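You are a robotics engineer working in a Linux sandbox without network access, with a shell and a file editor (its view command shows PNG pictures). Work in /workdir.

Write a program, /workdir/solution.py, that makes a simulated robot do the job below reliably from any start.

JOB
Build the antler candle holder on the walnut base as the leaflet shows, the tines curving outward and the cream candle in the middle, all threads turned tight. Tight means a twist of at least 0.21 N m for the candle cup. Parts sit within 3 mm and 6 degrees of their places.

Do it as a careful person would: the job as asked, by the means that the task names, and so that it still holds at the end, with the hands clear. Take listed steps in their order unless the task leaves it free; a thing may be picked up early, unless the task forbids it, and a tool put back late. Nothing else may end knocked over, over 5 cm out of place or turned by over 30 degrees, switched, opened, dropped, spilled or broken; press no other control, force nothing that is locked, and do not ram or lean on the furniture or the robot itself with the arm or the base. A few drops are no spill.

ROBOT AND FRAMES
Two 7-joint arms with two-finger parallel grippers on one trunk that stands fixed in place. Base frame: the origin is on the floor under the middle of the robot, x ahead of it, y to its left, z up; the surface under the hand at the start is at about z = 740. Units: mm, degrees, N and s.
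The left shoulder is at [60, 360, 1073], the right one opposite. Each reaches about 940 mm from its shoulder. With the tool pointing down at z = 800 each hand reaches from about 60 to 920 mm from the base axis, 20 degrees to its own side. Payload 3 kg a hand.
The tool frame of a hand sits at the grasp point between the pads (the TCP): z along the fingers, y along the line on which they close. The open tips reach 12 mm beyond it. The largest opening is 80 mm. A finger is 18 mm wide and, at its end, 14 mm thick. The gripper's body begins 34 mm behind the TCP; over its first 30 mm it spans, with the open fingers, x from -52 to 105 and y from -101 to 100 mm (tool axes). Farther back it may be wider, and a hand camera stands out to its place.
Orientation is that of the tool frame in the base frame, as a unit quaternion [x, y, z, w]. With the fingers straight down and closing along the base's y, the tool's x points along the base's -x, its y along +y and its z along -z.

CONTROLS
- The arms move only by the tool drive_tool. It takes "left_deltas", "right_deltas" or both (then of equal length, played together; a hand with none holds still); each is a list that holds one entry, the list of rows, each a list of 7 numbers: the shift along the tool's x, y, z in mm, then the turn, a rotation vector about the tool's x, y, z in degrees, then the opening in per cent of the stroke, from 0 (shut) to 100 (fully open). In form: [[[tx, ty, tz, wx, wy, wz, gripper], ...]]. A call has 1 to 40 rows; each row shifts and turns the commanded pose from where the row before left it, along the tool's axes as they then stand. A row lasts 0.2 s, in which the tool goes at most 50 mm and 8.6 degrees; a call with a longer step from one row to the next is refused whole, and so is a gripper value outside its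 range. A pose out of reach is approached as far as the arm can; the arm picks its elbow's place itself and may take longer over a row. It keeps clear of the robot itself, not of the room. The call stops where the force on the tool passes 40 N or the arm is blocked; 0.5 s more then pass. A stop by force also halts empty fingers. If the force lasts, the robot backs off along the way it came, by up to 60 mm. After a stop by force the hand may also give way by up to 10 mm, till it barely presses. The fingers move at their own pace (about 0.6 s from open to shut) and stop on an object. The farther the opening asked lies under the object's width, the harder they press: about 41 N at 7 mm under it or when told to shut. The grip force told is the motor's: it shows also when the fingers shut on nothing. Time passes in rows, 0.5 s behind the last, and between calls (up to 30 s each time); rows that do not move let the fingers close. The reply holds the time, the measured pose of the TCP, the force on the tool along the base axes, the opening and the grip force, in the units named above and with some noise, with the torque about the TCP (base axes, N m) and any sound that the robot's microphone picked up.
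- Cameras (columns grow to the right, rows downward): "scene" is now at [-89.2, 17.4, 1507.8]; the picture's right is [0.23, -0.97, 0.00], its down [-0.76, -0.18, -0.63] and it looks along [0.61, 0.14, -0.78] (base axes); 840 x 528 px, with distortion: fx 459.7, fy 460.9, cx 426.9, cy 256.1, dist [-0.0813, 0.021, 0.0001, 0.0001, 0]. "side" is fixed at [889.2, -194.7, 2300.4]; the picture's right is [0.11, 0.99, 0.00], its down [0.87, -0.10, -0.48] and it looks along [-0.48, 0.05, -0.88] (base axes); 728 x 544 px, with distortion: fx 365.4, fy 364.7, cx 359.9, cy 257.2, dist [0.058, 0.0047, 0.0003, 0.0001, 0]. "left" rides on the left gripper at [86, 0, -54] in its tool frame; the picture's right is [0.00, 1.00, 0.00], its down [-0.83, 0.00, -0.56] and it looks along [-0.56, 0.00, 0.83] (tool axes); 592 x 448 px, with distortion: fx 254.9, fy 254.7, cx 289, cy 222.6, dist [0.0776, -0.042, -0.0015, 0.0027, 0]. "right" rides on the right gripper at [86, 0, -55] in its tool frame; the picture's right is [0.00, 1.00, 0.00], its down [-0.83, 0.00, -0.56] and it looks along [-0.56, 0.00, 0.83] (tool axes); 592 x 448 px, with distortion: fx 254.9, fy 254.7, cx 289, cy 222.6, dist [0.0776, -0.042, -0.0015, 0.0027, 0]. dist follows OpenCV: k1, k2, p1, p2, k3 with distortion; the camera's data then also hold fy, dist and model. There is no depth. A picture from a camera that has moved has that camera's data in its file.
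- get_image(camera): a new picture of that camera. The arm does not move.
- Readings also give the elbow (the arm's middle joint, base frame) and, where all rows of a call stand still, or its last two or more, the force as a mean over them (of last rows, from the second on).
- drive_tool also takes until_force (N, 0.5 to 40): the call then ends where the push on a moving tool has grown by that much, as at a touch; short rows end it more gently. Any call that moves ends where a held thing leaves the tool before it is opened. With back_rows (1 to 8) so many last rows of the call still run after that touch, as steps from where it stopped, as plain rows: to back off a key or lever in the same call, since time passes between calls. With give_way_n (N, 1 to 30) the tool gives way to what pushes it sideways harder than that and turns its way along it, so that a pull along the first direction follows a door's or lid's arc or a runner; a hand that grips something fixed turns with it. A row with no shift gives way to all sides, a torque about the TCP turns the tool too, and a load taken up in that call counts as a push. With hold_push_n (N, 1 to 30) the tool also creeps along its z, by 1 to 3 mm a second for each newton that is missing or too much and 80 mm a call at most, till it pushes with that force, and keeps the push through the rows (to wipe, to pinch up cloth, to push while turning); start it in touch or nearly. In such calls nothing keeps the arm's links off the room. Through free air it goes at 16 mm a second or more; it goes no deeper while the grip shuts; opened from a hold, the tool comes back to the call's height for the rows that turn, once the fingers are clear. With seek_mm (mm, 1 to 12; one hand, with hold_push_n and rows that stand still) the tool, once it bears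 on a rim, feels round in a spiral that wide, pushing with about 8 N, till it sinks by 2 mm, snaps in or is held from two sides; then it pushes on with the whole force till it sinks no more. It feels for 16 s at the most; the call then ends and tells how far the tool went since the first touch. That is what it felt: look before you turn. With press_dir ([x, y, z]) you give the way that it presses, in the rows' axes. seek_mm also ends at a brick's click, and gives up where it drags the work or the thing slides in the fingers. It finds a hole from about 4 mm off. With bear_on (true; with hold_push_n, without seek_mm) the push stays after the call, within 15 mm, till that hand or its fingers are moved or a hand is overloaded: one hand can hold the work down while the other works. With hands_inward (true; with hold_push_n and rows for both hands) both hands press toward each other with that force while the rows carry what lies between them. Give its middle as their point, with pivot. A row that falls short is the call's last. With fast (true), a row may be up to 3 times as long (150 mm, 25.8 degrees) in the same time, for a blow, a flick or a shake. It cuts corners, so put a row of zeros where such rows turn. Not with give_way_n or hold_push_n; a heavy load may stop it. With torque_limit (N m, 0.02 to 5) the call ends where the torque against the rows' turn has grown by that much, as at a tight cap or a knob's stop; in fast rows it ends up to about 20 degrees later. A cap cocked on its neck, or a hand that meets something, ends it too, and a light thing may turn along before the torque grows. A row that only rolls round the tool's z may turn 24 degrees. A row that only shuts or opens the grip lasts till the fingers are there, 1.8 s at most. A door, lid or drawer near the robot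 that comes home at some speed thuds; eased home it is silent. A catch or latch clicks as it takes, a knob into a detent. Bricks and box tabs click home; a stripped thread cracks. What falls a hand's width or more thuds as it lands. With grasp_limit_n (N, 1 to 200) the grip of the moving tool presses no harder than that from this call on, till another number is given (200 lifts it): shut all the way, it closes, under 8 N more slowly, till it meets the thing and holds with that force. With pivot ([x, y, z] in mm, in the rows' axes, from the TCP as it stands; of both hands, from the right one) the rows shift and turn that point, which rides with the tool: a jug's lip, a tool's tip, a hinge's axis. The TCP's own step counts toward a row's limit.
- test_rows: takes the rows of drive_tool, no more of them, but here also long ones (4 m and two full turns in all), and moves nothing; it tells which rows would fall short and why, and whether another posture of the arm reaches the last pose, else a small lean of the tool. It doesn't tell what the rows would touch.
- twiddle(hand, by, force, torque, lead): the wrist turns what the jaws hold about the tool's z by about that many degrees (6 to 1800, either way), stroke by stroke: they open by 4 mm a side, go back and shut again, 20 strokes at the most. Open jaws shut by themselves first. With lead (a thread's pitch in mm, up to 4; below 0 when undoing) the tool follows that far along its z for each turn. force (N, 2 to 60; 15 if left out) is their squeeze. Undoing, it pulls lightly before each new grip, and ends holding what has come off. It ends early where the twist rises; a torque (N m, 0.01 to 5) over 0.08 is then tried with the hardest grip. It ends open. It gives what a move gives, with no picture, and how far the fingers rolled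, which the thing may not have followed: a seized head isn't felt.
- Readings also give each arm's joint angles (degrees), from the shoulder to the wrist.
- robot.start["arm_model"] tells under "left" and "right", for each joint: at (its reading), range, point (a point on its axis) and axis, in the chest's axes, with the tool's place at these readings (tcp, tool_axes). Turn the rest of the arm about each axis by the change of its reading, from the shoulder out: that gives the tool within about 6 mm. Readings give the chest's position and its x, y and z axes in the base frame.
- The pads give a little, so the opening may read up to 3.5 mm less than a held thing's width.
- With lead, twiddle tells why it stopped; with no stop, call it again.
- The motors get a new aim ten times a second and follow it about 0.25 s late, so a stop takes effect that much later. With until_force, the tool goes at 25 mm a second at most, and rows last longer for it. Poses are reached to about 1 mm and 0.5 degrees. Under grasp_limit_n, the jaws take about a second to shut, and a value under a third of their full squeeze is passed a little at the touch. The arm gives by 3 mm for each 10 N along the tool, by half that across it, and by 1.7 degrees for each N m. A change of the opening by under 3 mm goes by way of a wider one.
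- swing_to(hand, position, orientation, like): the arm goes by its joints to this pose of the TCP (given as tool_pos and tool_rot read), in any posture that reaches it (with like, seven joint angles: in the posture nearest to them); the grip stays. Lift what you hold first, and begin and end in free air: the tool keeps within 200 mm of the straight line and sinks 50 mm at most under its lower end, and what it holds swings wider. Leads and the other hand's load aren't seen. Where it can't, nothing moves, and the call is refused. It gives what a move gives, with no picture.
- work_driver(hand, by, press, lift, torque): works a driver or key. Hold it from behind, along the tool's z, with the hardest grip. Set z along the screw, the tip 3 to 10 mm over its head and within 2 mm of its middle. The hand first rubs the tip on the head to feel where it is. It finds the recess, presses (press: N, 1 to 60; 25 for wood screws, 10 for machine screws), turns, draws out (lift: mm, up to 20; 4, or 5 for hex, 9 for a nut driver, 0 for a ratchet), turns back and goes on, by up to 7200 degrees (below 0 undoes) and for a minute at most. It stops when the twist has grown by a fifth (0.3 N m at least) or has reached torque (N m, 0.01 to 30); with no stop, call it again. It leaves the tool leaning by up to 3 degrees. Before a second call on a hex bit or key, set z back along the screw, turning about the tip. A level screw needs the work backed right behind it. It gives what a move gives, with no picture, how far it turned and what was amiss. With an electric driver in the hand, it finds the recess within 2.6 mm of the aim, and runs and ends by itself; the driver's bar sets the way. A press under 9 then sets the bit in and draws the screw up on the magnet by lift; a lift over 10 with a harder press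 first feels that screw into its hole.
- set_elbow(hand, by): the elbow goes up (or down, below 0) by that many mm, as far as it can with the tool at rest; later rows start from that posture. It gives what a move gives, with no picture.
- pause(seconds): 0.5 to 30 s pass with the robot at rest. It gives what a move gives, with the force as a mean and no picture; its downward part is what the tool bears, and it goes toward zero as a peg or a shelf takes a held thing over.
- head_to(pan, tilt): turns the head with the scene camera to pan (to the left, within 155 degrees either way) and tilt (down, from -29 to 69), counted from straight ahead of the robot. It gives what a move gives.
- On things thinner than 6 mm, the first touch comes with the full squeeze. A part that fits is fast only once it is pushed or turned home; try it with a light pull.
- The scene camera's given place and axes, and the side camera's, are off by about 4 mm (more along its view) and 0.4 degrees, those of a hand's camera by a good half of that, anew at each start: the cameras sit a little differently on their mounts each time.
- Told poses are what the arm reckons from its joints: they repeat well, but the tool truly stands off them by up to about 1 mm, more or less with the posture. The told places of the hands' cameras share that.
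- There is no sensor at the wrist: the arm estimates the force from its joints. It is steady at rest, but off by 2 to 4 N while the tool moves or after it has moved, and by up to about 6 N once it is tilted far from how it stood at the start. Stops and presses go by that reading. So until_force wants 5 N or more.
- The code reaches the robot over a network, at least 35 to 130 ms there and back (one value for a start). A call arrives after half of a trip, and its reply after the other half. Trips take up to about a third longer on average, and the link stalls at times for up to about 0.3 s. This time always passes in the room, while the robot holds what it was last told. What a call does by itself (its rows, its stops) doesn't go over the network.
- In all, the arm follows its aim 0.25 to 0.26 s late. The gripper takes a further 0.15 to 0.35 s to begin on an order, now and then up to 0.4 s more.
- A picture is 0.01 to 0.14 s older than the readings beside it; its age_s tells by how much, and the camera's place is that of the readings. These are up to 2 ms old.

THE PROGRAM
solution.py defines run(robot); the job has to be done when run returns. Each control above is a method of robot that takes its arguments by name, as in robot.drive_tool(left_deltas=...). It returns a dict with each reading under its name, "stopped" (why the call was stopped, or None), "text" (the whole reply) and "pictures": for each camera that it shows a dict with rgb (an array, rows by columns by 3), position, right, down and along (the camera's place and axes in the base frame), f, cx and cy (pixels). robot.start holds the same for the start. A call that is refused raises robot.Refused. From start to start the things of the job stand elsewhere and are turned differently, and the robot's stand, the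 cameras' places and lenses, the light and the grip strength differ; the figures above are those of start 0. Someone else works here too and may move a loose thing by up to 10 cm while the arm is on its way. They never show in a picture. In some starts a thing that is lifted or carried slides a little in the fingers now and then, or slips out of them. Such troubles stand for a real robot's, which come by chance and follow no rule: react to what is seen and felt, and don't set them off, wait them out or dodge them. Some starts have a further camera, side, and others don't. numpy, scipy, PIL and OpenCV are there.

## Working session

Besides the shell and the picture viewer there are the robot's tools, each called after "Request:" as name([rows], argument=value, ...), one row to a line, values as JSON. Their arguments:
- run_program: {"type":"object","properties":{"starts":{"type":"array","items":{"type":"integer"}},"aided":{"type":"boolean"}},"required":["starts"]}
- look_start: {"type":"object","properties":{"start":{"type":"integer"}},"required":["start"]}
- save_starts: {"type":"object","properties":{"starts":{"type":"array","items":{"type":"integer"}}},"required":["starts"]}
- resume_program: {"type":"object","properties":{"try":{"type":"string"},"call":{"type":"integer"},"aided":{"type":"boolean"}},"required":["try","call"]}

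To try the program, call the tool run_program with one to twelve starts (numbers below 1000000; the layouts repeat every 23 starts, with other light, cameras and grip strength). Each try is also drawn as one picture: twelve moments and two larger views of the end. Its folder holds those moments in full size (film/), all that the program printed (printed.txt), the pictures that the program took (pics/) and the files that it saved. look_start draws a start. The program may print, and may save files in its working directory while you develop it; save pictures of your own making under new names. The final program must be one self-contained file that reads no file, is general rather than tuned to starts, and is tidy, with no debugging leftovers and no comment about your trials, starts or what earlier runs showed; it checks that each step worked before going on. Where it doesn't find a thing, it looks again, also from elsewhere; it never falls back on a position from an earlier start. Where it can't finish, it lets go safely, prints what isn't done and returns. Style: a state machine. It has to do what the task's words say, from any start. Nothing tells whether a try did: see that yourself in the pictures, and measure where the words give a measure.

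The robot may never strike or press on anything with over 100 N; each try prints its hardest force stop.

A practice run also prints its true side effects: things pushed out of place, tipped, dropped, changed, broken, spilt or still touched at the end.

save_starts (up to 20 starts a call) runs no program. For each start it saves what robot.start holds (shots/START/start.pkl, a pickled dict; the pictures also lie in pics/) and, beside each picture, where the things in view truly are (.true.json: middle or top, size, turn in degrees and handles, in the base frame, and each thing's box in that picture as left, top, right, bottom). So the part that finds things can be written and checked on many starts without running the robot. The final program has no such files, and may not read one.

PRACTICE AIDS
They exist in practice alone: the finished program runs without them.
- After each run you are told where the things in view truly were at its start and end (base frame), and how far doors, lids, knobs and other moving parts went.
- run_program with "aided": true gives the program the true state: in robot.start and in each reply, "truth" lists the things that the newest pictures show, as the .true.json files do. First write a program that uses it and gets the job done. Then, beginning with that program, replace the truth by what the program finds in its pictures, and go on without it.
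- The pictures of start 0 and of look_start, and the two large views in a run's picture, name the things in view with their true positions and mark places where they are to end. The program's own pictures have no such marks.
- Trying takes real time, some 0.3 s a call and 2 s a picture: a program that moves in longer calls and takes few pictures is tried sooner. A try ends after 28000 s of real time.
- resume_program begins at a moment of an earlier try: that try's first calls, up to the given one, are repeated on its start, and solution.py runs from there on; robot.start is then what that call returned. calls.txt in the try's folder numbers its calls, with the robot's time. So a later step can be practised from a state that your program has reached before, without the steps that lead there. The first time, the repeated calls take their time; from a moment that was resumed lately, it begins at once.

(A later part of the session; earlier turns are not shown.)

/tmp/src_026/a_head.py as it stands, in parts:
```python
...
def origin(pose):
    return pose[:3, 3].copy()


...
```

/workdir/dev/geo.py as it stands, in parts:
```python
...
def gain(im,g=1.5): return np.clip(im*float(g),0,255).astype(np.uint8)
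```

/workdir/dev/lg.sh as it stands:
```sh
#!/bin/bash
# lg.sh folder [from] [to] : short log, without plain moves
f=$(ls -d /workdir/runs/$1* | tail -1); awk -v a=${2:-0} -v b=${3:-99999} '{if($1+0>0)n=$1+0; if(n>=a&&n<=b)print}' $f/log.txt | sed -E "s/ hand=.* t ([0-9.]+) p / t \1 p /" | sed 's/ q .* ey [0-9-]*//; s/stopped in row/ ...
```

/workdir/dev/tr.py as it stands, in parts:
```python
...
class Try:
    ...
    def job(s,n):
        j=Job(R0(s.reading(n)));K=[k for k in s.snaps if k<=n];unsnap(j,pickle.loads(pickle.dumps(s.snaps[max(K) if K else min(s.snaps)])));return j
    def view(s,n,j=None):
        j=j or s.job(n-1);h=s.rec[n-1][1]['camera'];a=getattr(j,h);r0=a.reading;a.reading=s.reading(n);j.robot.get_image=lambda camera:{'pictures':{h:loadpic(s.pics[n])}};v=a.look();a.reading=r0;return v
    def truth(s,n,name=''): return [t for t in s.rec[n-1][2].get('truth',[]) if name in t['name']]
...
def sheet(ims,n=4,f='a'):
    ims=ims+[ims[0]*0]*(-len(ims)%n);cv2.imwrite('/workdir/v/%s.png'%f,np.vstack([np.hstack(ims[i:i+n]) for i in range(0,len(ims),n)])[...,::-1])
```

Request:
run_program(starts=[127,134,150,24,27,40,32,43,29,30], aided=true)

```text
start 127: the program ran to its end; ended at 1589 s after 919 calls; force stops 0; side effects: candle tine is still touched; picture: runs/027_start127/film.png
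truly, at the start (base frame, mm): walnut base middle [596.0, 84.0, 797.0], turned -85.0 degrees; knobbly antler crown middle [748.0, -157.0, 753.0], turned -143.0 degrees; antler sleeve middle [401.0, 29.0, 757.0], turned 37.0 degrees; drip pan middle [456.0, 132.0, 745.0], turned 179.0 degrees; candle middle [669.0, 370.0, 783.0], turned 90.0 degrees; antler sleeve middle [692.0, 79.0, 757.0], turned 94.0 degrees; drip pan middle [752.0, -44.0, 745.0], turned -84.0 degrees; candle middle [599.0, 370.0, 783.0], turned 90.0 degrees; antler sleeve middle [494.0, 17.0, 757.0], turned 64.0 degrees; drip pan middle [615.0, -183.0, 745.0], turned -111.0 degrees; candle middle [739.0, 370.0, 783.0], turned 90.0 degrees; antler tine middle [616.0, 282.0, 746.0], turned -85.0 degrees; antler tine middle [520.0, 406.0, 746.0], turned -74.0 degrees; antler tine middle [726.0, 526.0, 746.0], turned 59.0 degrees; antler tine middle [755.0, 319.0, 746.0], turned -107.0 degrees; candle cup middle [913.0, 365.0, 756.0], turned -95.0 degrees
truly, at the end (base frame, mm): walnut base middle [596.0, 85.0, 797.0], turned -86.0 degrees; knobbly antler crown middle [596.0, 85.0, 793.0], turned -128.0 degrees; antler sleeve middle [596.0, 84.0, 823.0], turned 177.0 degrees; drip pan middle [588.0, 184.0, 819.0], turned -8.0 degrees; candle middle [669.0, 370.0, 783.0], turned 90.0 degrees; antler sleeve middle [603.0, -15.0, 797.0], turned 82.0 degrees; drip pan middle [596.0, 84.0, 845.0], turned -165.0 degrees; candle middle [599.0, 370.0, 783.0], turned 90.0 degrees; antler sleeve middle [589.0, 184.0, 797.0], turned 82.0 degrees; drip pan middle [603.0, -15.0, 819.0], turned -149.0 degrees; candle middle [739.0, 370.0, 783.0], turned 90.0 degrees; antler tine middle [561.0, 31.0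, 809.0], turned 96.0 degrees; antler tine middle [638.0, 38.0, 809.0], turned -85.0 degrees; antler tine middle [554.0, 132.0, 809.0], turned 95.0 degrees; antler tine middle [631.0, 137.0, 809.0], turned -85.0 degrees; candle cup middle [596.0, 85.0, 859.0], turned 2.0 degrees
call 59 PICK: the sleeve slipped out of the fingers
call 122 PICK: the sleeve slipped out of the fingers
call 580 INSERT: the tine does not find its seat
call 826 SET_DOWN: the tine slipped out of the fingers
quit, left 4
real 3000

start 134: the program ran to its end; ended at 1390 s after 739 calls; force stops 0; side effects: none; picture: runs/027_start134/film.png
truly, at the start (base frame, mm): walnut base middle [592.0, 357.0, 797.0], turned -91.0 degrees; knobbly antler crown middle [761.0, 24.0, 753.0], turned -42.0 degrees; antler sleeve middle [379.0, 78.0, 757.0], turned -80.0 degrees; drip pan middle [559.0, 1.0, 745.0], turned 171.0 degrees; candle middle [681.0, 556.0, 783.0], turned 91.0 degrees; antler sleeve middle [511.0, 132.0, 757.0], turned 163.0 degrees; drip pan middle [618.0, 141.0, 745.0], turned 27.0 degrees; candle middle [611.0, 555.0, 783.0], turned 91.0 degrees; antler sleeve middle [844.0, 60.0, 757.0], turned -147.0 degrees; drip pan middle [756.0, 267.0, 745.0], turned -32.0 degrees; candle middle [750.0, 557.0, 783.0], turned 91.0 degrees; antler tine middle [467.0, 464.0, 746.0], turned 126.0 degrees; antler tine middle [371.0, 617.0, 746.0], turned 74.0 degrees; antler tine middle [803.0, 616.0, 746.0], turned -15.0 degrees; antler tine middle [774.0, 719.0, 746.0], turned -142.0 degrees; candle cup middle [767.0, 445.0, 756.0], turned -70.0 degrees
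truly, at the end (base frame, mm): walnut base middle [592.0, 357.0, 797.0], turned -92.0 degrees; knobbly antler crown middle [591.0, 357.0, 793.0], turned 109.0 degrees; antler sleeve middle [595.0, 457.0, 797.0], turned -101.0 degrees; drip pan middle [589.0, 257.0, 819.0], turned 22.0 degrees; candle middle [595.0, 458.0, 870.0], turned 94.0 degrees; antler sleeve middle [589.0, 257.0, 797.0], turned 174.0 degrees; drip pan middle [592.0, 357.0, 845.0], turned 145.0 degrees; candle middle [592.0, 358.0, 896.0], turned -123.0 degrees; antler sleeve middle [592.0, 357.0, 823.0], turned -108.0 degrees; drip pan middle [595.0, 457.0, 819.0], turned -38.0 degrees; candle middle [589.0, 257.0, 870.0], turned -85.0 degrees; antler tine middle [551.0, 308.0, 809.0], turned 89.0 degrees; antler tine middle [629.0, 306.0, 809.0], turned -90.0 degrees; antler tine middle [632.0, 406.0, 809.0], turned -91.0 degrees; antler tine middle [554.0, 408.0, 809.0], turned 89.0 degrees; candle cup middle [594.0, 457.0, 833.0], turned -122.0 degrees
All done.
real 2824

start 150: the program ran to its end; ended at 1391 s after 765 calls; force stops 0; side effects: none; picture: runs/027_start150/film.png
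truly, at the start (base frame, mm): walnut base middle [596.0, 84.0, 797.0], turned -85.0 degrees; knobbly antler crown middle [748.0, -157.0, 753.0], turned -143.0 degrees; antler sleeve middle [401.0, 28.0, 757.0], turned 37.0 degrees; drip pan middle [456.0, 132.0, 745.0], turned 179.0 degrees; candle middle [669.0, 370.0, 783.0], turned 90.0 degrees; antler sleeve middle [692.0, 78.0, 757.0], turned 94.0 degrees; drip pan middle [752.0, -44.0, 745.0], turned -85.0 degrees; candle middle [599.0, 370.0, 783.0], turned 90.0 degrees; antler sleeve middle [494.0, 17.0, 757.0], turned 64.0 degrees; drip pan middle [615.0, -183.0, 745.0], turned -111.0 degrees; candle middle [739.0, 370.0, 783.0], turned 90.0 degrees; antler tine middle [616.0, 282.0, 746.0], turned -85.0 degrees; antler tine middle [520.0, 406.0, 746.0], turned -74.0 degrees; antler tine middle [727.0, 525.0, 746.0], turned 59.0 degrees; antler tine middle [755.0, 319.0, 746.0], turned -107.0 degrees; candle cup middle [913.0, 364.0, 756.0], turned -95.0 degrees
truly, at the end (base frame, mm): walnut base middle [595.0, 85.0, 797.0], turned -86.0 degrees; knobbly antler crown middle [595.0, 85.0, 793.0], turned -126.0 degrees; antler sleeve middle [595.0, 85.0, 823.0], turned -156.0 degrees; drip pan middle [589.0, 185.0, 819.0], turned -13.0 degrees; candle middle [589.0, 185.0, 870.0], turned -93.0 degrees; antler sleeve middle [602.0, -14.0, 797.0], turned 96.0 degrees; drip pan middle [595.0, 85.0, 845.0], turned -79.0 degrees; candle middle [595.0, 86.0, 896.0], turned 98.0 degrees; antler sleeve middle [589.0, 184.0, 797.0], turned 46.0 degrees; drip pan middle [601.0, -15.0, 819.0], turned -153.0 degrees; candle middle [602.0, -14.0, 870.0], turned -92.0 degrees; antler tine middle [559.0, 33.0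, 809.0], turned 92.0 degrees; antler tine middle [637.0, 38.0, 809.0], turned -86.0 degrees; antler tine middle [553.0, 132.0, 809.0], turned 94.0 degrees; antler tine middle [631.0, 138.0, 809.0], turned -86.0 degrees; candle cup middle [595.0, 85.0, 859.0], turned -63.0 degrees
call 505 PICK: the tine is not where it was
All done.
real 2763

start 24: the program ran to its end; ended at 1190 s after 622 calls; force stops 0; side effects: none; picture: runs/027_start24/film.png
truly, at the start (base frame, mm): walnut base middle [611.0, 105.0, 797.0], turned -90.0 degrees; knobbly antler crown middle [664.0, -183.0, 753.0], turned -119.0 degrees; antler sleeve middle [701.0, -32.0, 757.0], turned 78.0 degrees; drip pan middle [474.0, 181.0, 745.0], turned 73.0 degrees; candle middle [679.0, 383.0, 783.0], turned 85.0 degrees; antler sleeve middle [755.0, -4.0, 757.0], turned 69.0 degrees; drip pan middle [450.0, -149.0, 745.0], turned 24.0 degrees; candle middle [609.0, 389.0, 783.0], turned 85.0 degrees; antler sleeve middle [716.0, 58.0, 757.0], turned 129.0 degrees; drip pan middle [906.0, -179.0, 745.0], turned 23.0 degrees; candle middle [748.0, 377.0, 783.0], turned 85.0 degrees; antler tine middle [607.0, 319.0, 746.0], turned 66.0 degrees; antler tine middle [389.0, 232.0, 746.0], turned 175.0 degrees; antler tine middle [712.0, 465.0, 793.0], turned -180.0 degrees; antler tine middle [811.0, 490.0, 746.0], turned 35.0 degrees; candle cup middle [391.0, 319.0, 756.0], turned -137.0 degrees
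truly, at the end (base frame, mm): walnut base middle [574.0, 100.0, 797.0], turned -73.0 degrees; knobbly antler crown middle [574.0, 99.0, 793.0], turned 23.0 degrees; antler sleeve middle [701.0, -32.0, 757.0], turned 78.0 degrees; drip pan middle [469.0, 179.0, 745.0], turned 71.0 degrees; candle middle [604.0, 5.0, 870.0], turned -90.0 degrees; antler sleeve middle [759.0, -4.0, 757.0], turned 62.0 degrees; drip pan middle [604.0, 4.0, 819.0], turned 44.0 degrees; candle middle [609.0, 389.0, 783.0], turned 85.0 degrees; antler sleeve middle [604.0, 5.0, 797.0], turned -171.0 degrees; drip pan middle [906.0, -179.0, 745.0], turned 23.0 degrees; candle middle [748.0, 377.0, 783.0], turned 85.0 degrees; antler tine middle [607.0, 319.0, 746.0], turned 66.0 degrees; antler tine middle [389.0, 232.0, 746.0], turned 175.0 degrees; antler tine middle [626.0, 64.0, 809.0], turned -73.0 degrees; antler tine middle [811.0, 490.0, 746.0], turned 35.0 degrees; candle cup middle [604.0, 4.0, 833.0], turned 167.0 degrees
call 26 PICK: dropped crown
call 89 PICK: dropped sleeve
call 169 PICK: dropped pan
call 215 PICK: dropped cup
call 314 PICK: dropped tine
call 335 NUDGE: the tine is not where it was
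call 359 NUDGE: the fingers met something on the way to the tine
call 384 NUDGE: the fingers met something on the way to the tine
call 407 NUDGE: the tine is not where it was
call 472 MOUNT: the base is not where it was
call 540 PICK: dropped red candle
All done.
real 2005

start 27: the program ran to its end; ended at 894 s after 496 calls; force stops 0; side effects: none; picture: runs/027_start27/film.png
truly, at the start (base frame, mm): walnut base middle [678.0, 142.0, 797.0], turned -90.0 degrees; knobbly antler crown middle [802.0, -1.0, 753.0], turned -63.0 degrees; antler sleeve middle [509.0, -89.0, 757.0], turned -175.0 degrees; drip pan middle [520.0, 81.0, 745.0], turned 141.0 degrees; candle middle [704.0, 343.0, 783.0], turned 93.0 degrees; antler sleeve middle [853.0, -231.0, 757.0], turned -75.0 degrees; drip pan middle [452.0, -241.0, 745.0], turned -113.0 degrees; candle middle [635.0, 339.0, 783.0], turned 93.0 degrees; antler sleeve middle [716.0, -57.0, 757.0], turned -137.0 degrees; drip pan middle [621.0, -170.0, 745.0], turned -20.0 degrees; candle middle [746.0, 487.0, 778.0], turned 45.0 degrees; antler tine middle [498.0, 197.0, 746.0], turned -73.0 degrees; antler tine middle [531.0, 167.0, 746.0], turned 90.0 degrees; antler tine middle [830.0, 326.0, 755.0], turned 133.0 degrees; antler tine middle [902.0, 417.0, 746.0], turned -7.0 degrees; candle cup middle [529.0, 275.0, 756.0], turned 80.0 degrees
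truly, at the end (base frame, mm): walnut base middle [678.0, 142.0, 797.0], turned -90.0 degrees; knobbly antler crown middle [679.0, 142.0, 793.0], turned 79.0 degrees; antler sleeve middle [678.0, 42.0, 797.0], turned -104.0 degrees; drip pan middle [520.0, 81.0, 745.0], turned 141.0 degrees; candle middle [678.0, 42.0, 870.0], turned -51.0 degrees; antler sleeve middle [853.0, -231.0, 757.0], turned -75.0 degrees; drip pan middle [678.0, 42.0, 819.0], turned -109.0 degrees; candle middle [399.0, -80.0, 778.0], turned 96.0 degrees; antler sleeve middle [716.0, -57.0, 757.0], turned -137.0 degrees; drip pan middle [621.0, -170.0, 745.0], turned -20.0 degrees; candle middle [746.0, 487.0, 778.0], turned 45.0 degrees; antler tine middle [498.0, 197.0, 746.0], turned -73.0 degrees; antler tine middle [717.0, 92.0, 809.0], turned -88.0 degrees; antler tine middle [374.0, 125.0, 755.0], turned -119.0 degrees; antler tine middle [902.0, 417.0, 746.0], turned -7.0 degrees; candle cup middle [678.0, 42.0, 833.0], turned 32.0 degrees
call 26 PICK: dropped crown
call 89 PICK: dropped sleeve
call 150 PICK: dropped pan
call 196 PICK: dropped cup
call 289 PICK: dropped tine
call 352 PICK: dropped red candle
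All done.
real 1465

start 40: the program ran to its end; ended at 1130 s after 647 calls; force stops 0; side effects: none; picture: runs/027_start40/film.png
truly, at the start (base frame, mm): walnut base middle [597.0, 196.0, 797.0], turned -174.0 degrees; knobbly antler crown middle [782.0, -61.0, 753.0], turned 106.0 degrees; antler sleeve middle [822.0, -153.0, 757.0], turned 13.0 degrees; drip pan middle [647.0, -14.0, 745.0], turned -6.0 degrees; candle middle [719.0, 420.0, 783.0], turned 90.0 degrees; antler sleeve middle [900.0, -115.0, 757.0], turned -62.0 degrees; drip pan middle [630.0, 78.0, 745.0], turned 49.0 degrees; candle middle [649.0, 420.0, 783.0], turned 90.0 degrees; antler sleeve middle [678.0, -127.0, 757.0], turned -128.0 degrees; drip pan middle [778.0, 76.0, 745.0], turned -54.0 degrees; candle middle [789.0, 420.0, 783.0], turned 90.0 degrees; antler tine middle [408.0, 397.0, 746.0], turned 52.0 degrees; antler tine middle [525.0, 515.0, 746.0], turned -119.0 degrees; antler tine middle [793.0, 560.0, 746.0], turned 138.0 degrees; antler tine middle [906.0, 455.0, 746.0], turned 122.0 degrees; candle cup middle [605.0, 339.0, 756.0], turned 31.0 degrees
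truly, at the end (base frame, mm): walnut base middle [597.0, 196.0, 797.0], turned -174.0 degrees; knobbly antler crown middle [597.0, 195.0, 793.0], turned -166.0 degrees; antler sleeve middle [497.0, 185.0, 797.0], turned 146.0 degrees; drip pan middle [647.0, -12.0, 745.0], turned -6.0 degrees; candle middle [481.0, 20.0, 778.0], turned 168.0 degrees; antler sleeve middle [900.0, -115.0, 757.0], turned -62.0 degrees; drip pan middle [497.0, 185.0, 819.0], turned 36.0 degrees; candle middle [649.0, 420.0, 783.0], turned 90.0 degrees; antler sleeve middle [646.0, -11.0, 758.0], turned -29.0 degrees; drip pan middle [778.0, 76.0, 745.0], turned -54.0 degrees; candle middle [789.0, 420.0, 783.0], turned 90.0 degrees; antler tine middle [551.0, 151.0, 809.0], turned -174.0 degrees; antler tine middle [525.0, 515.0, 746.0], turned -119.0 degrees; antler tine middle [793.0, 560.0, 746.0], turned 138.0 degrees; antler tine middle [906.0, 455.0, 746.0], turned 122.0 degrees; candle cup middle [497.0, 185.0, 833.0], turned 82.0 degrees
call 19 PICK: the crown is not where it was
call 48 PICK: dropped crown
call 103 PICK: the sleeve slipped out of the fingers
call 131 PICK: dropped sleeve
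call 206 PICK: dropped pan
call 252 PICK: dropped cup
call 386 PICK: dropped tine
call 464 PICK: dropped red candle
call 580 PICK: the fingers met something on the way to the red candle
call 605 SEEK: no red candle is to be had
call 626 SEEK: no red candle is to be had
call 647 SEEK: no red candle is to be had
Not done: red candle
real 1936

start 32: the program ran to its end; ended at 929 s after 516 calls; force stops 0; side effects: none; picture: runs/027_start32/film.png
truly, at the start (base frame, mm): walnut base middle [646.0, 104.0, 797.0], turned -89.0 degrees; knobbly antler crown middle [688.0, -108.0, 753.0], turned -13.0 degrees; antler sleeve middle [514.0, -206.0, 757.0], turned -115.0 degrees; drip pan middle [434.0, 107.0, 745.0], turned 145.0 degrees; candle middle [669.0, 370.0, 783.0], turned 90.0 degrees; antler sleeve middle [378.0, 28.0, 757.0], turned -110.0 degrees; drip pan middle [613.0, -89.0, 745.0], turned 84.0 degrees; candle middle [599.0, 370.0, 783.0], turned 90.0 degrees; antler sleeve middle [769.0, 142.0, 757.0], turned 121.0 degrees; drip pan middle [464.0, 0.0, 745.0], turned -131.0 degrees; candle middle [840.0, 495.0, 778.0], turned 30.0 degrees; antler tine middle [513.0, 411.0, 746.0], turned -155.0 degrees; antler tine middle [761.0, 225.0, 746.0], turned -61.0 degrees; antler tine middle [698.0, 439.0, 793.0], turned 0.0 degrees; antler tine middle [723.0, 499.0, 746.0], turned 17.0 degrees; candle cup middle [479.0, 288.0, 756.0], turned 29.0 degrees
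truly, at the end (base frame, mm): walnut base middle [645.0, 105.0, 797.0], turned -90.0 degrees; knobbly antler crown middle [646.0, 105.0, 793.0], turned 1.0 degrees; antler sleeve middle [514.0, -206.0, 757.0], turned -115.0 degrees; drip pan middle [434.0, 107.0, 745.0], turned 145.0 degrees; candle middle [646.0, 6.0, 870.0], turned 48.0 degrees; antler sleeve middle [378.0, 28.0, 757.0], turned -110.0 degrees; drip pan middle [646.0, 6.0, 819.0], turned -18.0 degrees; candle middle [599.0, 370.0, 783.0], turned 90.0 degrees; antler sleeve middle [646.0, 6.0, 797.0], turned -33.0 degrees; drip pan middle [464.0, 0.0, 745.0], turned -131.0 degrees; candle middle [840.0, 495.0, 778.0], turned 30.0 degrees; antler tine middle [513.0, 411.0, 746.0], turned -155.0 degrees; antler tine middle [761.0, 225.0, 746.0], turned -61.0 degrees; antler tine middle [685.0, 56.0, 809.0], turned -88.0 degrees; antler tine middle [723.0, 499.0, 746.0], turned 17.0 degrees; candle cup middle [646.0, 5.0, 833.0], turned -37.0 degrees
call 26 PICK: dropped crown
call 73 PICK: dropped sleeve
call 124 PICK: dropped pan
call 174 PICK: dropped cup
call 321 PICK: dropped tine
call 443 PICK: dropped red candle
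All done.
real 1575

start 43: the program ran to its end; ended at 1046 s after 572 calls; force stops 0; side effects: none; picture: runs/027_start43/film.png
truly, at the start (base frame, mm): walnut base middle [631.0, 164.0, 797.0], turned -4.0 degrees; knobbly antler crown middle [633.0, -141.0, 753.0], turned -164.0 degrees; antler sleeve middle [705.0, -93.0, 757.0], turned 48.0 degrees; drip pan middle [489.0, -11.0, 745.0], turned 22.0 degrees; candle middle [608.0, 401.0, 783.0], turned 106.0 degrees; antler sleeve middle [774.0, -73.0, 757.0], turned -170.0 degrees; drip pan middle [625.0, -28.0, 745.0], turned 152.0 degrees; candle middle [691.0, 267.0, 778.0], turned 124.0 degrees; antler sleeve middle [764.0, -146.0, 757.0], turned -26.0 degrees; drip pan middle [421.0, -116.0, 745.0], turned -139.0 degrees; candle middle [675.0, 420.0, 783.0], turned 106.0 degrees; antler tine middle [467.0, 322.0, 750.0], turned -92.0 degrees; antler tine middle [512.0, 281.0, 746.0], turned 72.0 degrees; antler tine middle [712.0, 518.0, 754.0], turned -94.0 degrees; antler tine middle [828.0, 465.0, 746.0], turned 140.0 degrees; candle cup middle [704.0, -21.0, 756.0], turned 169.0 degrees
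truly, at the end (base frame, mm): walnut base middle [631.0, 166.0, 797.0], turned -6.0 degrees; knobbly antler crown middle [632.0, 166.0, 793.0], turned 34.0 degrees; antler sleeve middle [730.0, 156.0, 797.0], turned -61.0 degrees; drip pan middle [489.0, -11.0, 745.0], turned 22.0 degrees; candle middle [731.0, 156.0, 870.0], turned -144.0 degrees; antler sleeve middle [774.0, -73.0, 757.0], turned -170.0 degrees; drip pan middle [731.0, 156.0, 819.0], turned -31.0 degrees; candle middle [691.0, 267.0, 778.0], turned 124.0 degrees; antler sleeve middle [764.0, -146.0, 757.0], turned -26.0 degrees; drip pan middle [421.0, -116.0, 745.0], turned -139.0 degrees; candle middle [675.0, 420.0, 783.0], turned 106.0 degrees; antler tine middle [467.0, 322.0, 750.0], turned -92.0 degrees; antler tine middle [512.0, 281.0, 746.0], turned 72.0 degrees; antler tine middle [685.0, 199.0, 809.0], turned -6.0 degrees; candle cup middle [731.0, 156.0, 833.0], turned -71.0 degrees; candle cup middle [658.0, 62.0, 756.0], turned -44.0 degrees
call 26 PICK: dropped crown
call 71 PICK: dropped sleeve
call 167 PICK: dropped pan
call 193 PICK: the pan slipped out of the fingers
call 239 PICK: dropped cup
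call 389 PICK: dropped tine
call 470 PICK: dropped red candle
All done.
real 1728

start 29: the program ran to its end; ended at 817 s after 457 calls; force stops 0; side effects: none; picture: runs/027_start29/film.png
truly, at the start (base frame, mm): walnut base middle [646.0, 130.0, 797.0], turned -97.0 degrees; knobbly antler crown middle [726.0, -145.0, 753.0], turned 122.0 degrees; antler sleeve middle [750.0, 102.0, 757.0], turned -8.0 degrees; drip pan middle [486.0, 65.0, 745.0], turned 85.0 degrees; candle middle [565.0, 445.0, 783.0], turned 77.0 degrees; antler sleeve middle [745.0, -75.0, 757.0], turned -178.0 degrees; drip pan middle [374.0, -115.0, 745.0], turned -38.0 degrees; candle middle [497.0, 460.0, 783.0], turned 77.0 degrees; antler sleeve middle [493.0, -104.0, 757.0], turned 5.0 degrees; drip pan middle [826.0, -161.0, 745.0], turned 134.0 degrees; candle middle [634.0, 430.0, 783.0], turned 77.0 degrees; antler tine middle [477.0, 269.0, 746.0], turned -108.0 degrees; antler tine middle [564.0, 133.0, 746.0], turned -171.0 degrees; antler tine middle [865.0, 390.0, 746.0], turned -42.0 degrees; antler tine middle [788.0, 482.0, 746.0], turned 21.0 degrees; candle cup middle [743.0, 323.0, 756.0], turned -132.0 degrees
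truly, at the end (base frame, mm): walnut base middle [646.0, 129.0, 797.0], turned -97.0 degrees; knobbly antler crown middle [647.0, 129.0, 793.0], turned -179.0 degrees; antler sleeve middle [750.0, 102.0, 757.0], turned -8.0 degrees; drip pan middle [633.0, 30.0, 819.0], turned 159.0 degrees; candle middle [565.0, 445.0, 783.0], turned 77.0 degrees; antler sleeve middle [745.0, -75.0, 757.0], turned -178.0 degrees; drip pan middle [374.0, -115.0, 745.0], turned -38.0 degrees; candle middle [497.0, 460.0, 783.0], turned 77.0 degrees; antler sleeve middle [634.0, 30.0, 797.0], turned 155.0 degrees; drip pan middle [826.0, -161.0, 745.0], turned 134.0 degrees; candle middle [633.0, 30.0, 870.0], turned 100.0 degrees; antler tine middle [678.0, 75.0, 809.0], turned -96.0 degrees; antler tine middle [564.0, 133.0, 746.0], turned -171.0 degrees; antler tine middle [865.0, 390.0, 746.0], turned -42.0 degrees; antler tine middle [788.0, 482.0, 746.0], turned 21.0 degrees; candle cup middle [633.0, 30.0, 833.0], turned 19.0 degrees
call 28 PICK: dropped crown
call 76 PICK: dropped sleeve
call 167 PICK: dropped pan
call 216 PICK: dropped cup
call 298 PICK: dropped tine
call 375 PICK: dropped red candle
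All done.
real 1351

start 30: the program ran to its end; ended at 963 s after 537 calls; force stops 0; side effects: none; picture: runs/027_start30/film.png
truly, at the start (base frame, mm): walnut base middle [624.0, 167.0, 797.0], turned -90.0 degrees; knobbly antler crown middle [647.0, -24.0, 753.0], turned 164.0 degrees; antler sleeve middle [745.0, -35.0, 757.0], turned 32.0 degrees; drip pan middle [412.0, 38.0, 745.0], turned -19.0 degrees; candle middle [669.0, 420.0, 783.0], turned 90.0 degrees; antler sleeve middle [609.0, -109.0, 757.0], turned 13.0 degrees; drip pan middle [508.0, 100.0, 745.0], turned 81.0 degrees; candle middle [599.0, 420.0, 783.0], turned 90.0 degrees; antler sleeve middle [377.0, -104.0, 757.0], turned -60.0 degrees; drip pan middle [457.0, -74.0, 745.0], turned 155.0 degrees; candle middle [739.0, 420.0, 783.0], turned 90.0 degrees; antler tine middle [501.0, 247.0, 746.0], turned 167.0 degrees; antler tine middle [560.0, 502.0, 747.0], turned 47.0 degrees; antler tine middle [759.0, 297.0, 746.0], turned 154.0 degrees; antler tine middle [877.0, 463.0, 746.0], turned 166.0 degrees; candle cup middle [558.0, 349.0, 756.0], turned -132.0 degrees
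truly, at the end (base frame, mm): walnut base middle [625.0, 167.0, 797.0], turned -91.0 degrees; knobbly antler crown middle [625.0, 166.0, 793.0], turned -47.0 degrees; antler sleeve middle [745.0, -35.0, 757.0], turned 32.0 degrees; drip pan middle [412.0, 38.0, 745.0], turned -19.0 degrees; candle middle [624.0, 67.0, 870.0], turned -19.0 degrees; antler sleeve middle [624.0, 67.0, 797.0], turned -67.0 degrees; drip pan middle [624.0, 67.0, 819.0], turned 77.0 degrees; candle middle [599.0, 420.0, 783.0], turned 90.0 degrees; antler sleeve middle [377.0, -104.0, 757.0], turned -60.0 degrees; drip pan middle [457.0, -74.0, 745.0], turned 155.0 degrees; candle middle [739.0, 421.0, 783.0], turned 101.0 degrees; antler tine middle [663.0, 116.0, 809.0], turned -91.0 degrees; antler tine middle [560.0, 502.0, 747.0], turned 46.0 degrees; antler tine middle [759.0, 297.0, 746.0], turned 154.0 degrees; antler tine middle [877.0, 463.0, 746.0], turned 166.0 degrees; candle cup middle [624.0, 67.0, 833.0], turned -113.0 degrees
call 28 PICK: dropped crown
call 67 PICK: the crown is not where it was
call 113 PICK: dropped sleeve
call 195 PICK: dropped pan
call 243 PICK: the cup slipped out of the fingers
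call 274 PICK: dropped cup
call 355 PICK: dropped tine
call 430 PICK: the red candle slipped out of the fingers
call 459 PICK: dropped red candle
call 501 PICK: the red candle slipped out of the fingers
All done.
real 1671
```

```bash
cd /workdir; dev/lg.sh 027_start127 300 930 | grep -E 'chose|!!|best tine' | cut -c1-130; echo; dev/lg.sh 027_start127 480 580 | grep -E 'until|grasp_lim' | cut -c1-80 | head -14; echo '#40'; dev/lg.sh 027_start40 460 610 | grep -E 'chose|!!|known' | cut -c1-130 | uniq;  echo '#24'; dev/lg.sh 027_start24 312 472 | grep -E 'chose|!!|until' | cut -c1-120 | uniq
```

```text
 chose cup [719.5 237.3 761. ] left MOUNT lean 0 open 46 skew -0 h 26
 chose cup [914. 364.7 761. ] left SET_DOWN lean 40 open 38 skew 6 h 31
 chose cup [380.1 -81.4 761. ] left MOUNT lean 0 open 46 skew 0 h 26
 chose tine [521.5 396.8 748. ] left SET_DOWN lean 15 open 34 skew -5 h 11
 chose tine [503.8 -118.7 748. ] right HAND_OVER lean 0 open 34 skew -5 h 11
 best tine #0 0.36 moved [0.7 0.6 1.4] turn [-1.2 1.4 -1.4]
 best tine #0 0.51 moved [-0.6 0.7 -1.2] turn [0.1 0. -0. ]
!! Setback('the tine does not find its seat')
 chose tine [500.9 -179.4 748.7] right HAND_OVER lean 0 open 34 skew 0 h 10
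 best tine #0 0.65 moved [0.5 1.5 1.5] turn [0.6 0.1 -0. ]
 best tine #0 0.71 moved [-0.1 -0. -2.5] turn [-0.4 -0.1 0.1]
 best tine #0 0.86 moved [0.8 0.6 0.5] turn [-0. 0. 0.9]
 chose tine [615.2 272.8 748. ] left SET_DOWN lean 2 open 29 skew -20 h 24
 chose tine [500.2 -121.5 748. ] right HAND_OVER lean 0 open 34 skew -5 h 11
 best tine #0 0.34 moved [1. 1. 1.4] turn [0.6 -0.2 0.2]
 best tine #0 0.55 moved [0. 0.4 -0.3] turn [-0. 0.3 0. ]
 best tine #0 0.75 moved [0.4 -0.2 1.5] turn [-0. 0.1 1.5]
 chose tine [750.3 310.9 748. ] left SET_DOWN lean 14 open 35 skew 19 h 12
 chose tine [503.7 -123.8 748. ] right HAND_OVER lean 0 open 34 skew -5 h 11
 best tine #0 0.38 moved [1. -0. 0.8] turn [-0.9 0.3 -0.3]
 best tine #0 0.60 moved [-0.6 0.4 -1.2] turn [-0.4 -0.2 0.1]
 best tine #0 0.65 moved [-0.7 -0.2 0.4] turn [0. -0.1 1.1]
 chose tine [732. 532.8 748. ] left NUDGE lean 34 open 80 [-9.2 -9.2 0. ] skew 70 h -61
 chose tine [731. 532.8 748. ] left NUDGE lean 28 open 80 [-21.5 -37.2 0. ] skew 66 h -59
 chose tine [726.6 525.4 748. ] left NUDGE lean 44 open 80 [-16.3 -16.3 0. ] skew 21 h 41
 chose tine [714.3 511.7 748. ] left SET_DOWN lean 5 open 33 skew 16 h 10
!! Setback('the tine slipped out of the fingers')
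 chose tine [504. -111.5 748. ] left SET_DOWN lean 0 open 33 skew -21 h 38
 chose tine [499.5 -122.6 748. ] right HAND_OVER lean 0 open 34 skew 5 h 11
 best tine #0 0.68 moved [-1. 1.9 2.4] turn [-0.7 -0.4 0.4]
 best tine #0 0.64 moved [-1.1 0.1 -2.7] turn [-0.6 0.2 -0.1]

480 l 9 until_for=9.0 t 819.9 p [633.1 -6. 953. ] F [-2 1 0] w 27.2 0
481 l 1 grasp_lim=200 t 821.0 p [632.8 -5.3 953. ] F [0 2 1] w 12.0 43
489 l 5 until_for=7.0 t 836.4 p [638.1 37.9 853.7] F [-1 0 0] w 11.4 43
491 l 18 until_for=6.0 t 838.8 p [638.6 38. 852. ] F [-2 -1 0] w 11.4 43 STOP 4 
494 l 18 until_for=6.0 t 842.6 p [639.9 39.4 851.9] F [-2 1 0] w 11.3 43 STOP 6 
498 l 18 until_for=6.0 t 847.4 p [642. 37.7 850.4] F [0 0 0] w 11.3 43 STOP 7 (l
501 l 18 until_for=6.0 t 851.2 p [638. 37.3 851.6] F [0 1 0] w 11.3 43 STOP 7 (l
504 l 18 until_for=6.0 t 855.2 p [641.2 38.9 851.2] F [0 0 1] w 11.3 44 STOP 8 (
507 l 18 until_for=6.0 t 859.1 p [637.5 38.7 851.6] F [-2 1 -2] w 11.3 43 STOP 7
510 l 18 until_for=6.0 t 862.9 p [639.4 36.2 851.2] F [-1 1 -1] w 11.3 43 STOP 7
513 l 18 until_for=6.0 t 866.9 p [642.1 36.1 850.8] F [-1 1 -1] w 11.3 43 STOP 7
517 l 18 until_for=6.0 t 871.8 p [637.7 36.4 850.9] F [-2 0 2] w 11.3 44 STOP 7 
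521 l 18 until_for=6.0 t 877.2 p [643.9 38.4 850.6] F [-1 2 -1] w 11.3 43 STOP 8
524 l 18 until_for=6.0 t 881.3 p [635.7 37.6 850.6] F [-1 2 -1] w 11.3 43 STOP 6
#40
!! Setback('dropped red candle')
 known [([568.0, 271.0, 751.0], 90, 6)]
 chose red candle [568.1 270.6 750.8] left NUDGE lean 24 open 0 [70.5 18.9 0. ] skew 72 h -23
 known [([631.0, 281.0, 751.0], 90, 0)]
 chose red candle [631.5 280.9 750.8] left NUDGE lean 15 open 0 [12.6 3.4 0. ] skew 71 h -17
 known [([633.0, 283.0, 751.0], 90, 0)]
 chose red candle [632.9 282.8 750.8] left NUDGE lean 43 open 80 [11.3 6.5 0. ] skew -33 h 19
 known [([643.0, 287.0, 751.0], 90, -3)]
 chose red candle [643.2 287.1 750.8] left SET_DOWN lean 11 open 29 skew 1 h 56
 known [([484.0, 13.0, 751.0], 90, 148)]
 chose red candle [484.3 13. 750.8] right SET_DOWN lean 30 open 37 skew 0 h 60
 known [([405.0, -9.0, 751.0], 90, -150)]
 chose red candle [404.7 -8.9 750.8] left SET_DOWN lean 45 open 37 skew 0 h 60
 known [([453.0, 20.0, 751.0], 90, 3)]
 chose red candle [452.9 20.2 750.8] left SET_DOWN lean 28 open 37 skew -0 h 60
!! Setback('the fingers met something on the way to the red candle')
 known [([739.0, -471.0, 785.0], 0, 136)]
 known []
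!! Setback('no red candle is to be had')
#24
!! Setback('dropped tine')
 chose tine [667.1 219.4 748.7] left NUDGE lean 6 open 0 [0. 43. 0.] skew 67 h 90
!! Setback('the tine is not where it was')
 chose tine [664.4 194.4 748.7] left NUDGE lean 6 open 0 [0. 43. 0.] skew -73 h -30
359 l 9 until_for=9.0 t 666.4 p [667.1 131.5 793.1] F [1 1 2] w 0.0 20 STOP 3 (left hand): force changed by as much as w
!! Setback('the fingers met something on the way to the tine')
 chose tine [660.4 187.3 748.7] left NUDGE lean 15 open 0 [56.5 -97.9 0. ] skew -39 h 85
384 l 9 until_for=9.0 t 715.9 p [664.3 255.6 766.5] F [1 1 2] w 0.0 24 STOP 9 (left hand): force changed by as much as w
!! Setback('the fingers met something on the way to the tine')
 chose tine [662.5 189.2 748.7] left NUDGE lean 11 open 0 [56.5 -97.9 0. ] skew -45 h 84
!! Setback('the tine is not where it was')
 chose tine [665.6 203.8 748.7] left NUDGE lean 35 open 80 [0. 53. 0.] skew 6 h 78
429 l 9 until_for=9.0 t 830.5 p [634.3 138.9 782.5] F [-3 0 1] w 79.7 0
430 l 11 until_for=9.0 t 833.2 p [633.8 191.9 782.3] F [1 -1 2] w 79.4 0
 chose tine [665.4 249.9 748. ] left SET_DOWN lean 15 open 34 skew 5 h 11
438 l 9 until_for=9.0 t 849.3 p [667.9 264.9 755.9] F [-2 0 2] w 34.0 0
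443 l 27 until_for=6.0 t 862.5 p [451.4 48. 756.1] F [-1 2 1] w 16.5 30 STOP 27 (left hand): force changed by as much as
 chose tine [440. 41. 748.] right HAND_OVER lean 0 open 34 skew -5 h 11
454 r 9 until_for=9.0 t 880.6 p [451.5 48.8 753.7] F [-2 1 0] w 34.3 0
465 l 8 until_for=9.0 t 902.0 p [552.9 74.1 895.8] F [-1 0 3] w 27.0 0
!! Setback('the base is not where it was')
```

```bash
cd /workdir/dev; ./lg.sh 027_start40 520 610 all | grep -E '^==|pic' | awk '{printf "%s ", ($1=="=="? "|"$2 : $1)}'; echo; cat > u5.py <<'E'
from tr import *
T=Try('027_start40');last=None
for n in sorted(T.pics):
    if n>500:
        t=[(t['centre'],t.get('tilt'),t['yaw']) for t in T.truth(n) if t['name']=='candle' and t['centre'][1]<400]
        if t and t!=last: print(n,t);last=t
for k in sorted(T.snaps):
    if k>560: print(k,[(t[0],origin(t[1]).round().tolist()) for t in T.snaps[k]['w']['standing'] if 'candle' in t[0]])
T=Try('027_start127');tiles=[]
for n in sorted(T.pics):
    if 470<n<492:
        j=T.job(n);v=T.view(n,j);t=[t for t in T.truth(n,'tine') if t['centre'][2]>820][0];print(n,t['centre'],t['yaw'],t['tilt'],origin(v.tool).round(1))
        tiles.append(cv2.resize(gain(v.rgb[120:400,170:410],1.6),(360,420),interpolation=cv2.INTER_CUBIC))
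for n in sorted(T.pics):
    if 600<n<640:
        t=[t for t in T.truth(n,'tine') if 820<t['centre'][2]<870]
        if t: v=T.view(n);t=t[0];print(n,t['centre'],t['yaw'],t['tilt'],origin(v.tool).round(1));tiles.append(cv2.resize(gain(v.rgb[120:400,170:410],1.6),(360,420),interpolation=cv2.INTER_CUBIC))
sheet(tiles,4)
E
python u5.py | cut -c1-170 | uniq -f1
```

```text
|set_down 529 |choose |survey 533 534 536 537 539 540 542 543 545 |choose |pick 549 |set_down 560 |choose |pick 564 |set_down 575 |choose |pick 578 |recover |choose |survey 587 588 590 591 593 594 596 597 599 |choose |seek 602 604 |choose |seek |choose |seek |recover |choose |survey 608 609 
503 [([627.0, 284.0, 751.0], 90, -91.0)]
512 [([637.0, 288.0, 751.0], 90, -93.0)]
529 [([496.0, 5.0, 751.0], 90, -120.0)]
560 [([409.0, -6.0, 751.0], 90, 120.0)]
575 [([481.0, 20.0, 778.0], 0, 168.0)]
568 [('red candle', [788.0, 418.0, 745.0]), ('cream candle', [648.0, 419.0, 745.0])]
575 [('red candle', [788.0, 418.0, 745.0]), ('cream candle', [648.0, 419.0, 745.0]), ('red candle', [408.0, 18.0, 751.0])]
580 [('red candle', [788.0, 418.0, 745.0]), ('cream candle', [648.0, 419.0, 745.0]), ('red candle', [408.0, 23.0, 751.0])]
599 [('red candle', [788.0, 418.0, 745.0]), ('cream candle', [648.0, 419.0, 745.0]), ('red candle', [739.0, -471.0, 740.0])]
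604 [('cream candle', [648.0, 419.0, 745.0]), ('red candle', [739.0, -471.0, 740.0]), ('red candle', [788.0, 420.0, 745.0])]
605 [('cream candle', [648.0, 419.0, 745.0]), ('red candle', [788.0, 420.0, 745.0])]
620 [('cream candle', [648.0, 419.0, 745.0]), ('red candle', [788.0, 420.0, 745.0]), ('red candle', [739.0, -471.0, 740.0])]
625 [('cream candle', [648.0, 419.0, 745.0]), ('red candle', [739.0, -471.0, 740.0]), ('red candle', [788.0, 420.0, 745.0])]
626 [('cream candle', [648.0, 419.0, 745.0]), ('red candle', [788.0, 420.0, 745.0])]
641 [('cream candle', [648.0, 419.0, 745.0]), ('red candle', [788.0, 420.0, 745.0]), ('red candle', [739.0, -471.0, 740.0])]
646 [('cream candle', [648.0, 419.0, 745.0]), ('red candle', [739.0, -471.0, 740.0]), ('red candle', [787.0, 420.0, 745.0])]
647 [('cream candle', [648.0, 419.0, 745.0]), ('red candle', [787.0, 420.0, 745.0])]
475 [631.0, -22.0, 937.0] 76.0 47 [620.1  34.1 987.9]
477 [631.0, -22.0, 937.0] 76.0 47 [619.9  34.2 987.6]
488 [636.0, 37.0, 847.0] -85.0 1 [638.8  37.5 872.6]
633 [636.0, 37.0, 849.0] -84.0 1 [638.6  37.6 873.1]
```

View /workdir/v/a.png

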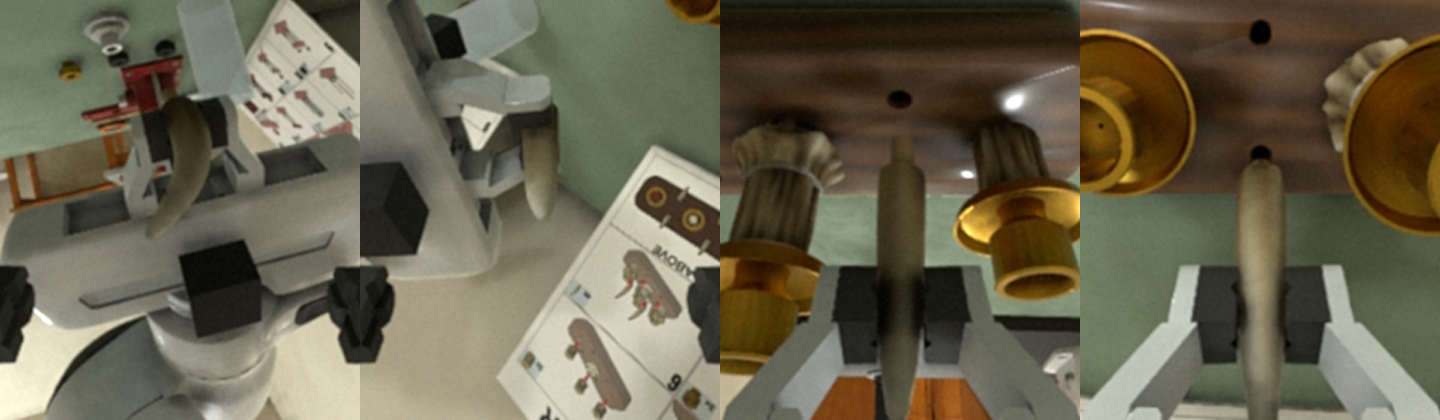

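```bash
cd /workdir; ls dev dev/src; wc -l dev/src/*; cat dev/mk.sh; diff -r /tmp/src_026 dev/src
```

```text
dev:
ba.py
c1.py
c2.py
cfg.json
chk.py
chk2.py
core.py
core0.py
e1.py
e2.py
e3.py
e4.py
e5.py
e6.py
ed.py
g1.py
g2.py
g3.py
g4.py
geo.py
hard.py
hard2.py
lg.sh
m1.py
m10.py
m2.py
m3.py
m4.py
m5.py
m6.py
m7.py
m8.py
m9.py
mk.sh
mont.py
n1.py
n10.py
n11.py
n12.py
n2.py
n3.py
n4.py
n5.py
n6.py
n7.py
n8.py
n9.py
p1.py
p10.py
p11.py
p12.py
p2.py
p3.py
p4.py
p5.py
p6.py
p7.py
p8.py
p9.py
q1.py
q10.py
q11.py
q12.py
q13.py
q14.py
q2.py
q3.py
q4.py
q5.py
q6.py
q7.py
q8.py
q9.py
replay.py
s1.py
s2.py
s3.py
s4.py
s5.py
s6.py
s7.py
s8.py
src
t_drop.py
t_far.py
t_full.py
t_survey.py
t_swing.py
t_twist.py
t_wall.py
tap.py
tr.py
u1.py
u2.py
u3.py
u4.py
u5.py
why.py
xlib.py

dev/src:
a_head.py
b_shapes.py
c_vision.py
d_arm.py
e_world.py
f_plan.py
g_job.py
   118 dev/src/a_head.py
   131 dev/src/b_shapes.py
   304 dev/src/c_vision.py
   483 dev/src/d_arm.py
   262 dev/src/e_world.py
   367 dev/src/f_plan.py
   606 dev/src/g_job.py
  2271 total
#!/bin/bash
cd /workdir; cat dev/src/*.py > solution.py
if [ $# -gt 0 ]; then cat dev/tap.py >> solution.py; for f in "$@"; do cat dev/t_$f.py >> solution.py; done; fi
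python -c "import ast;ast.parse(open('solution.py').read())" && wc -l solution.py
diff -r /tmp/src_026/d_arm.py dev/src/d_arm.py
255c255,256
<             name, self.held = self.held.kind.name, None
---
>             name = self.held.kind.name
>             self.let_go(self.held_width)
```

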